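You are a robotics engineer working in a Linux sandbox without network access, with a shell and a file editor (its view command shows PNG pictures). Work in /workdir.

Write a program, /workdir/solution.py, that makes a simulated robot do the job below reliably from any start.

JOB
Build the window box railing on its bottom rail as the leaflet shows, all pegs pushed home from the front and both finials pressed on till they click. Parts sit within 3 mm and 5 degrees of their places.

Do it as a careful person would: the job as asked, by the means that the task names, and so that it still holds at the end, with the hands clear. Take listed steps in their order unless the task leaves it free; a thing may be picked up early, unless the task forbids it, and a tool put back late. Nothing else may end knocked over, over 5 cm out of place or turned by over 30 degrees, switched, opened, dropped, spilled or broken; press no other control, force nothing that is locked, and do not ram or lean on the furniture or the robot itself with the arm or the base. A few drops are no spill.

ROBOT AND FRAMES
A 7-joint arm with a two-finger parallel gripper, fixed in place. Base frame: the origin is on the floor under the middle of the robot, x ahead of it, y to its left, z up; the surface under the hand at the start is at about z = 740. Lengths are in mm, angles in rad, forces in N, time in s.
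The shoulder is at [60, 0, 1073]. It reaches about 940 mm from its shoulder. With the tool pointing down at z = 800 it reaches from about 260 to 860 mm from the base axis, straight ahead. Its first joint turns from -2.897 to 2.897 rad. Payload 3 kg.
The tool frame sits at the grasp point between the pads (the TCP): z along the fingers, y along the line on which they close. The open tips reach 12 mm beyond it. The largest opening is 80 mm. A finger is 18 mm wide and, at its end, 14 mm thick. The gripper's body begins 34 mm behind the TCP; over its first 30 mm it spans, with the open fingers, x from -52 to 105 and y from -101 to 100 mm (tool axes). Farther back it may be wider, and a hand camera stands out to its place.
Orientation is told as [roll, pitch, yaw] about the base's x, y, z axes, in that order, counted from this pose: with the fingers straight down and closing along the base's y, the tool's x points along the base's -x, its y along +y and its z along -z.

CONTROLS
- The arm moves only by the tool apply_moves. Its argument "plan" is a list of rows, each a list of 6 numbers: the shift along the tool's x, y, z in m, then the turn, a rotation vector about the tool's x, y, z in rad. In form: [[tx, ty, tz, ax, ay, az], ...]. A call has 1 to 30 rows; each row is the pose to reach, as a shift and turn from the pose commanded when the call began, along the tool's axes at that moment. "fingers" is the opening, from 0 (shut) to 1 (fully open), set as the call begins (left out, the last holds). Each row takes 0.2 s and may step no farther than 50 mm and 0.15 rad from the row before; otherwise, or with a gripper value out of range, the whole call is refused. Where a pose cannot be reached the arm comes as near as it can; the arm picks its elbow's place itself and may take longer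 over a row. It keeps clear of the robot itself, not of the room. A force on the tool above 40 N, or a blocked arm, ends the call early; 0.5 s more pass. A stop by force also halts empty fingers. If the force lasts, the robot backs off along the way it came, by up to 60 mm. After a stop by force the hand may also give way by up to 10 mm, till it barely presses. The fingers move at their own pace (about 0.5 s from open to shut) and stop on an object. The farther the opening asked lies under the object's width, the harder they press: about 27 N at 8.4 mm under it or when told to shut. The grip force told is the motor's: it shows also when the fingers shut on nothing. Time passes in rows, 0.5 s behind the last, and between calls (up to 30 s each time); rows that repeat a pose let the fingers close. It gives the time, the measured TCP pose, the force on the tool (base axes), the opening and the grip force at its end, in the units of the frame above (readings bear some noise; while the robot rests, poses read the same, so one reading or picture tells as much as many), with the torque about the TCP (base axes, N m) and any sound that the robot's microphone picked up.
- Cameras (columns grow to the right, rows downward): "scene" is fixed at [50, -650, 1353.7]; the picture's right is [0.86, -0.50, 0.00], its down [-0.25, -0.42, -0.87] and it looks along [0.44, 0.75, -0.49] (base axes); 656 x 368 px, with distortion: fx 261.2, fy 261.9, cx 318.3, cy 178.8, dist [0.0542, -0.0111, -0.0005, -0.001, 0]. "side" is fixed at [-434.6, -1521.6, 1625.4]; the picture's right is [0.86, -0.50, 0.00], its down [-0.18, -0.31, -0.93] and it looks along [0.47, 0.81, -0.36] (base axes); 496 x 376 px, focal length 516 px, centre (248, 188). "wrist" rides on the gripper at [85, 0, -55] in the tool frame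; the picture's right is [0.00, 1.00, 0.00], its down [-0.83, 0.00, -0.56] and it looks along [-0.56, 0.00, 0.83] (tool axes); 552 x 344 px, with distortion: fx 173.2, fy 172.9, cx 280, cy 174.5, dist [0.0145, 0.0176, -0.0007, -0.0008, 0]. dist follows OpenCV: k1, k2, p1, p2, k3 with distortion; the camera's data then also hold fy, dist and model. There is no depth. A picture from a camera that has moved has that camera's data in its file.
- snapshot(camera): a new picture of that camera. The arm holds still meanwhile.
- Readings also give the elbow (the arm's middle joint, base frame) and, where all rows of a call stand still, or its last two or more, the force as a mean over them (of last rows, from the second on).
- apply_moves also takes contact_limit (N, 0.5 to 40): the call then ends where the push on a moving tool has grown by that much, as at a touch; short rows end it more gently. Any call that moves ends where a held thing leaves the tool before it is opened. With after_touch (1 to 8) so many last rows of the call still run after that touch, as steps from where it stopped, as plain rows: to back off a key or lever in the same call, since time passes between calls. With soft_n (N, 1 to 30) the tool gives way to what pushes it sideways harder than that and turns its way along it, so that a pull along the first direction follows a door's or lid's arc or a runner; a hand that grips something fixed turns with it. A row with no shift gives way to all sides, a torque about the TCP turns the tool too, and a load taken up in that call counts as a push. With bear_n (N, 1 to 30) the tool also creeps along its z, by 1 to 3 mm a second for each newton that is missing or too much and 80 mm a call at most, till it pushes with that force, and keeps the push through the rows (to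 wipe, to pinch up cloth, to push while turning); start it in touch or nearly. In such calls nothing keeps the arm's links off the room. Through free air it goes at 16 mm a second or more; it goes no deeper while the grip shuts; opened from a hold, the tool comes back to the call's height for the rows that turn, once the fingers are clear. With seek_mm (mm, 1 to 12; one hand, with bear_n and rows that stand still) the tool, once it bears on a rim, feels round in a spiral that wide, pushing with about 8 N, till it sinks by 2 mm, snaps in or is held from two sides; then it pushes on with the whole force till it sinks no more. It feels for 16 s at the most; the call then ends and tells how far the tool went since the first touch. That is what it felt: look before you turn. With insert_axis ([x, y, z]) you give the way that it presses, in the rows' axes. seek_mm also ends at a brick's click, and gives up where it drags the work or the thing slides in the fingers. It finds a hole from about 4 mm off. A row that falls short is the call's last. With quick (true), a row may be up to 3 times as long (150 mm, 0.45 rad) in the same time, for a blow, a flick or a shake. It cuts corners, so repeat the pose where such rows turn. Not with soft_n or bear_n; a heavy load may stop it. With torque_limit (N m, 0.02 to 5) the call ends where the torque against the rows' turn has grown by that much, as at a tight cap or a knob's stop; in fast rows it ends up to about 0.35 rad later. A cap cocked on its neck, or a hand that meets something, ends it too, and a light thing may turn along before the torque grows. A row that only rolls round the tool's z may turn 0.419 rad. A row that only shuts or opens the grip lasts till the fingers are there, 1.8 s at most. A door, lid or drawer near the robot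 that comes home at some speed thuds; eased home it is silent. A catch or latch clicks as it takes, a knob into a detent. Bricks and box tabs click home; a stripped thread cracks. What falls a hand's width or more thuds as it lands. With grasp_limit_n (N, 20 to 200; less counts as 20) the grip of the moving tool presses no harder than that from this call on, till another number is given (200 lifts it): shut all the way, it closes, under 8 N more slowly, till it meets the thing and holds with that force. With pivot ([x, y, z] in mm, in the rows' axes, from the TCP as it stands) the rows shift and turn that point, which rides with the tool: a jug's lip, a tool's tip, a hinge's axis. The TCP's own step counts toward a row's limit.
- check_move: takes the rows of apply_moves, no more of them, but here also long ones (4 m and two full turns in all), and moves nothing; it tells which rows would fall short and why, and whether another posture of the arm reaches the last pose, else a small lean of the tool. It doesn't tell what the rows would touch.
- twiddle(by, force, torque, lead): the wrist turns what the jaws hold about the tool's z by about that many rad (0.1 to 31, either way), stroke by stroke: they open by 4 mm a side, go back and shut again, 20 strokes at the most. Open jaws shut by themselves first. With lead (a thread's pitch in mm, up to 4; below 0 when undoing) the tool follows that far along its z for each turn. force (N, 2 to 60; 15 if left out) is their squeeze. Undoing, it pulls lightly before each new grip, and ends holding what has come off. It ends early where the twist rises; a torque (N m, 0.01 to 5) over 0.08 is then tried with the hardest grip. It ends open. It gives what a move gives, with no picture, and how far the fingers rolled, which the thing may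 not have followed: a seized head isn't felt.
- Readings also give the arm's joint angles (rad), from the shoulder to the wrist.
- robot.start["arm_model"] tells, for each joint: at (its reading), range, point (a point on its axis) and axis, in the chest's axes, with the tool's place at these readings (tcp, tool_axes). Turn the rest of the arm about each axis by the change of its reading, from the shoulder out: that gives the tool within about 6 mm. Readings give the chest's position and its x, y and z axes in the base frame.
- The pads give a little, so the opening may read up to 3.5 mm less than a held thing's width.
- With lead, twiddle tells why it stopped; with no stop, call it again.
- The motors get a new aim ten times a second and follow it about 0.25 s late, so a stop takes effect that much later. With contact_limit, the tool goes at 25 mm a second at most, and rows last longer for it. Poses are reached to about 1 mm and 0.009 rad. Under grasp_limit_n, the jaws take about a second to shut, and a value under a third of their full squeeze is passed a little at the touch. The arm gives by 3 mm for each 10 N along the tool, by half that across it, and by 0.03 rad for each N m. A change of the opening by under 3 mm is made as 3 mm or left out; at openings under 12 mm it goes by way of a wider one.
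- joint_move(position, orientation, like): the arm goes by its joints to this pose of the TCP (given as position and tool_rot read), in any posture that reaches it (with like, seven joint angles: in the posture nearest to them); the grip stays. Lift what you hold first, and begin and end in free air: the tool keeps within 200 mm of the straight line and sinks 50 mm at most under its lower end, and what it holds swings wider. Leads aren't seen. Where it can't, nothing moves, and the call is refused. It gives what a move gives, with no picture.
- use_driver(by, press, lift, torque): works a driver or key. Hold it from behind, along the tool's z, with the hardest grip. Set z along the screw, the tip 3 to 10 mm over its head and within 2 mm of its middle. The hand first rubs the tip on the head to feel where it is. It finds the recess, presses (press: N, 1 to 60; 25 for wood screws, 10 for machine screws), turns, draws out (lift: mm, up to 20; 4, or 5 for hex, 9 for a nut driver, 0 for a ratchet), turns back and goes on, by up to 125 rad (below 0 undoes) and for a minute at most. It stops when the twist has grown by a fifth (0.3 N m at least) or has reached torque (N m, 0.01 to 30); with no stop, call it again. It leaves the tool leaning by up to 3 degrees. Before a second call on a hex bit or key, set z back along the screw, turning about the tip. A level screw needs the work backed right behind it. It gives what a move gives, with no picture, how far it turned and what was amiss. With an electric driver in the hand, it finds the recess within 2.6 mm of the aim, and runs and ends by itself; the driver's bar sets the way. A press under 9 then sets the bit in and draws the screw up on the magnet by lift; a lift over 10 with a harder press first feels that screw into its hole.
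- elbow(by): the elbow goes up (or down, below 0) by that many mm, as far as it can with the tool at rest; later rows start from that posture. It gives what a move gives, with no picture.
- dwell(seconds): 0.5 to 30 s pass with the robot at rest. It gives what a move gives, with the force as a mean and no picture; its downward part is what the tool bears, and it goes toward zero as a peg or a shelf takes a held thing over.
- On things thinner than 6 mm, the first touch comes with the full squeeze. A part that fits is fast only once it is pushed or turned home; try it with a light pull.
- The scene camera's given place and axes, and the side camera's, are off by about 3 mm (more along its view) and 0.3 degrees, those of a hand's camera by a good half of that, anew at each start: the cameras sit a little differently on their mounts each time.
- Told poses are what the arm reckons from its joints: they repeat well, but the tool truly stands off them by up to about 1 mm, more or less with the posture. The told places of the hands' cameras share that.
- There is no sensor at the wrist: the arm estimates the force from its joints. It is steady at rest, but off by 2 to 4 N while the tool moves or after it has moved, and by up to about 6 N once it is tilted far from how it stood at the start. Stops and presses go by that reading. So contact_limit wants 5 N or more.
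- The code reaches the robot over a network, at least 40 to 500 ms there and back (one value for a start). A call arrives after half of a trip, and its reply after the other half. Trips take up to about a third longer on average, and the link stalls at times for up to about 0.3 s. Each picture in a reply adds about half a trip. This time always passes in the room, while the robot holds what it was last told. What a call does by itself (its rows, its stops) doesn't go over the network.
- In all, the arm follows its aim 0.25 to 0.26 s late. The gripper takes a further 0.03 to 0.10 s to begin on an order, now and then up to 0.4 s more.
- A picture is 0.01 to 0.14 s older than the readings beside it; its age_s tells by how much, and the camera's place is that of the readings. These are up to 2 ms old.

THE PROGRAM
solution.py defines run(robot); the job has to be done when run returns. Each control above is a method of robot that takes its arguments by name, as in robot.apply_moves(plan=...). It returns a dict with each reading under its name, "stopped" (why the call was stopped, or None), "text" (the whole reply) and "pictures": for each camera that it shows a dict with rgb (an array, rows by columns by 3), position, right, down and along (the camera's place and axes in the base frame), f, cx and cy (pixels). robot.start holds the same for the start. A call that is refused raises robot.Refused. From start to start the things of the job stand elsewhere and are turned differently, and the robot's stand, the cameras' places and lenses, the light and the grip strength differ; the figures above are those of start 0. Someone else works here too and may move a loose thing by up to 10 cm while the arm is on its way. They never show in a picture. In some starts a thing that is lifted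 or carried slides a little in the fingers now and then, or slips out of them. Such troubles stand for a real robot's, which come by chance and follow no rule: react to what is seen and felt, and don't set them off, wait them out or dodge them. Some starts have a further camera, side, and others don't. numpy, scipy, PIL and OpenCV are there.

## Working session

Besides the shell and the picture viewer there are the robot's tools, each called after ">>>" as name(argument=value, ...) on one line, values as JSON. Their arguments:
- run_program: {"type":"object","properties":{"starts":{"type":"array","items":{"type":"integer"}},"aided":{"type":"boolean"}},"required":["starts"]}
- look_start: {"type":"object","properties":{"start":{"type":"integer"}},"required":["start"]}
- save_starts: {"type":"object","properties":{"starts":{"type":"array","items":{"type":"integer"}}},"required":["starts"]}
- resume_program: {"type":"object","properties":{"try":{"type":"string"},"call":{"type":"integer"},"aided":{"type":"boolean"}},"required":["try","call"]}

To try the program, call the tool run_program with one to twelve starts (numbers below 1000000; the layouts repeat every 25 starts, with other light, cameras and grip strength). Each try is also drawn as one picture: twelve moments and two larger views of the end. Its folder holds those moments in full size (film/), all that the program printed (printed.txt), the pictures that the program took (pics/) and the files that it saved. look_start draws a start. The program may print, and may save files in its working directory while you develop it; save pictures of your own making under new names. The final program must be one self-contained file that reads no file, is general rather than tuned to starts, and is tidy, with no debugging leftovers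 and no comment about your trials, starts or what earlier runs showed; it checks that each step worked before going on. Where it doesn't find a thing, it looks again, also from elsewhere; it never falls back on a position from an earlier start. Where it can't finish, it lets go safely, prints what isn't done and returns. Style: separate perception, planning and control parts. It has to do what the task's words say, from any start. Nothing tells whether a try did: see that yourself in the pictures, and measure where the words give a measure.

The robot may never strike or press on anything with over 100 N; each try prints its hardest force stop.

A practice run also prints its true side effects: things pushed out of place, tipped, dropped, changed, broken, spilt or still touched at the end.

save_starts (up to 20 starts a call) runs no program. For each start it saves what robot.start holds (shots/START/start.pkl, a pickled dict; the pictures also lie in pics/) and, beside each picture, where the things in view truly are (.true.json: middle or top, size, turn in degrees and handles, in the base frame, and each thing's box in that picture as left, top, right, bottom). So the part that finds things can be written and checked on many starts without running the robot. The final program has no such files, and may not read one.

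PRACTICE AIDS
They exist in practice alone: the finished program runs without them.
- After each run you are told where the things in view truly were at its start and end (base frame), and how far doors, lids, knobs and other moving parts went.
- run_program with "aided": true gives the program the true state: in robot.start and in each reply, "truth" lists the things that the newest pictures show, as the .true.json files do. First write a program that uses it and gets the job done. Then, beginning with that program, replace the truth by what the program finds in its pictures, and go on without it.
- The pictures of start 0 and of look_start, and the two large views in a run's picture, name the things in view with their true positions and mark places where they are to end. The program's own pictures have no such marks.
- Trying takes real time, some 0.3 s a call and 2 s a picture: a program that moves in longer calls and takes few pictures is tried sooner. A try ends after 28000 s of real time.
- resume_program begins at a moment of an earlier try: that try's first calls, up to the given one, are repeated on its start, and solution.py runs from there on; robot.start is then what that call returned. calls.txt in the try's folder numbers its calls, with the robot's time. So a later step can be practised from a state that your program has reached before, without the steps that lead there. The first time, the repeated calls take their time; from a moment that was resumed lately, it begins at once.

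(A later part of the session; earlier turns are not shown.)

>>> run_program(starts=[374], aided=false)

```text
start 374: the program ran to its end; ended at 775 s after 472 calls; force stops 3, the hardest at 43 N; side effects: none; picture: runs/039_start374/film.png
truly, at the start (base frame, mm): heart board middle [21.0, 707.0, 824.0], turned -45.0 degrees; fir board middle [-28.0, 757.0, 824.0], turned -45.0 degrees; heart board middle [14.0, 799.0, 824.0], turned -45.0 degrees; fir board middle [64.0, 750.0, 824.0], turned -45.0 degrees; heart board middle [148.0, 834.0, 824.0], turned -45.0 degrees; fir board middle [106.0, 792.0, 824.0], turned -45.0 degrees; heart board middle [57.0, 841.0, 824.0], turned -45.0 degrees; railing post middle [591.0, 488.0, 757.0], turned 132.0 degrees; peg middle [494.0, 358.0, 760.0], turned -45.0 degrees; peg middle [519.0, 333.0, 760.0], turned -45.0 degrees; railing post middle [317.0, 269.0, 757.0], turned 34.0 degrees; peg middle [545.0, 307.0, 760.0], turned -45.0 degrees; peg middle [570.0, 282.0, 760.0], turned -45.0 degrees; top rail middle [230.0, 491.0, 767.0], turned -45.0 degrees; finial middle [457.0, 276.0, 764.0], turned -23.0 degrees; finial middle [501.0, 229.0, 764.0], turned -74.0 degrees
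truly, at the end (base frame, mm): heart board middle [448.0, 493.0, 858.0], turned -45.0 degrees; fir board middle [339.0, 601.0, 858.0], turned -45.0 degrees; heart board middle [376.0, 565.0, 858.0], turned -45.0 degrees; fir board middle [412.0, 529.0, 858.0], turned -45.0 degrees; heart board middle [231.0, 709.0, 858.0], turned -45.0 degrees; fir board middle [267.0, 673.0, 858.0], turned -45.0 degrees; heart board middle [303.0, 637.0, 858.0], turned -45.0 degrees; railing post middle [481.0, 460.0, 869.0], turned 135.0 degrees; peg middle [191.0, 735.0, 784.0], turned -44.0 degrees; peg middle [474.0, 453.0, 784.0], turned -45.0 degrees; railing post middle [198.0, 743.0, 869.0], turned 135.0 degrees; peg middle [192.0, 735.0, 939.0], turned -45.0 degrees; peg middle [475.0, 453.0, 939.0], turned -45.0 degrees; top rail middle [340.0, 601.0, 941.0], turned -45.0 degrees; finial middle [198.0, 743.0, 980.0], turned 23.0 degrees; finial middle [481.0, 460.0, 980.0], turned -54.0 degrees
The railing is built.
```

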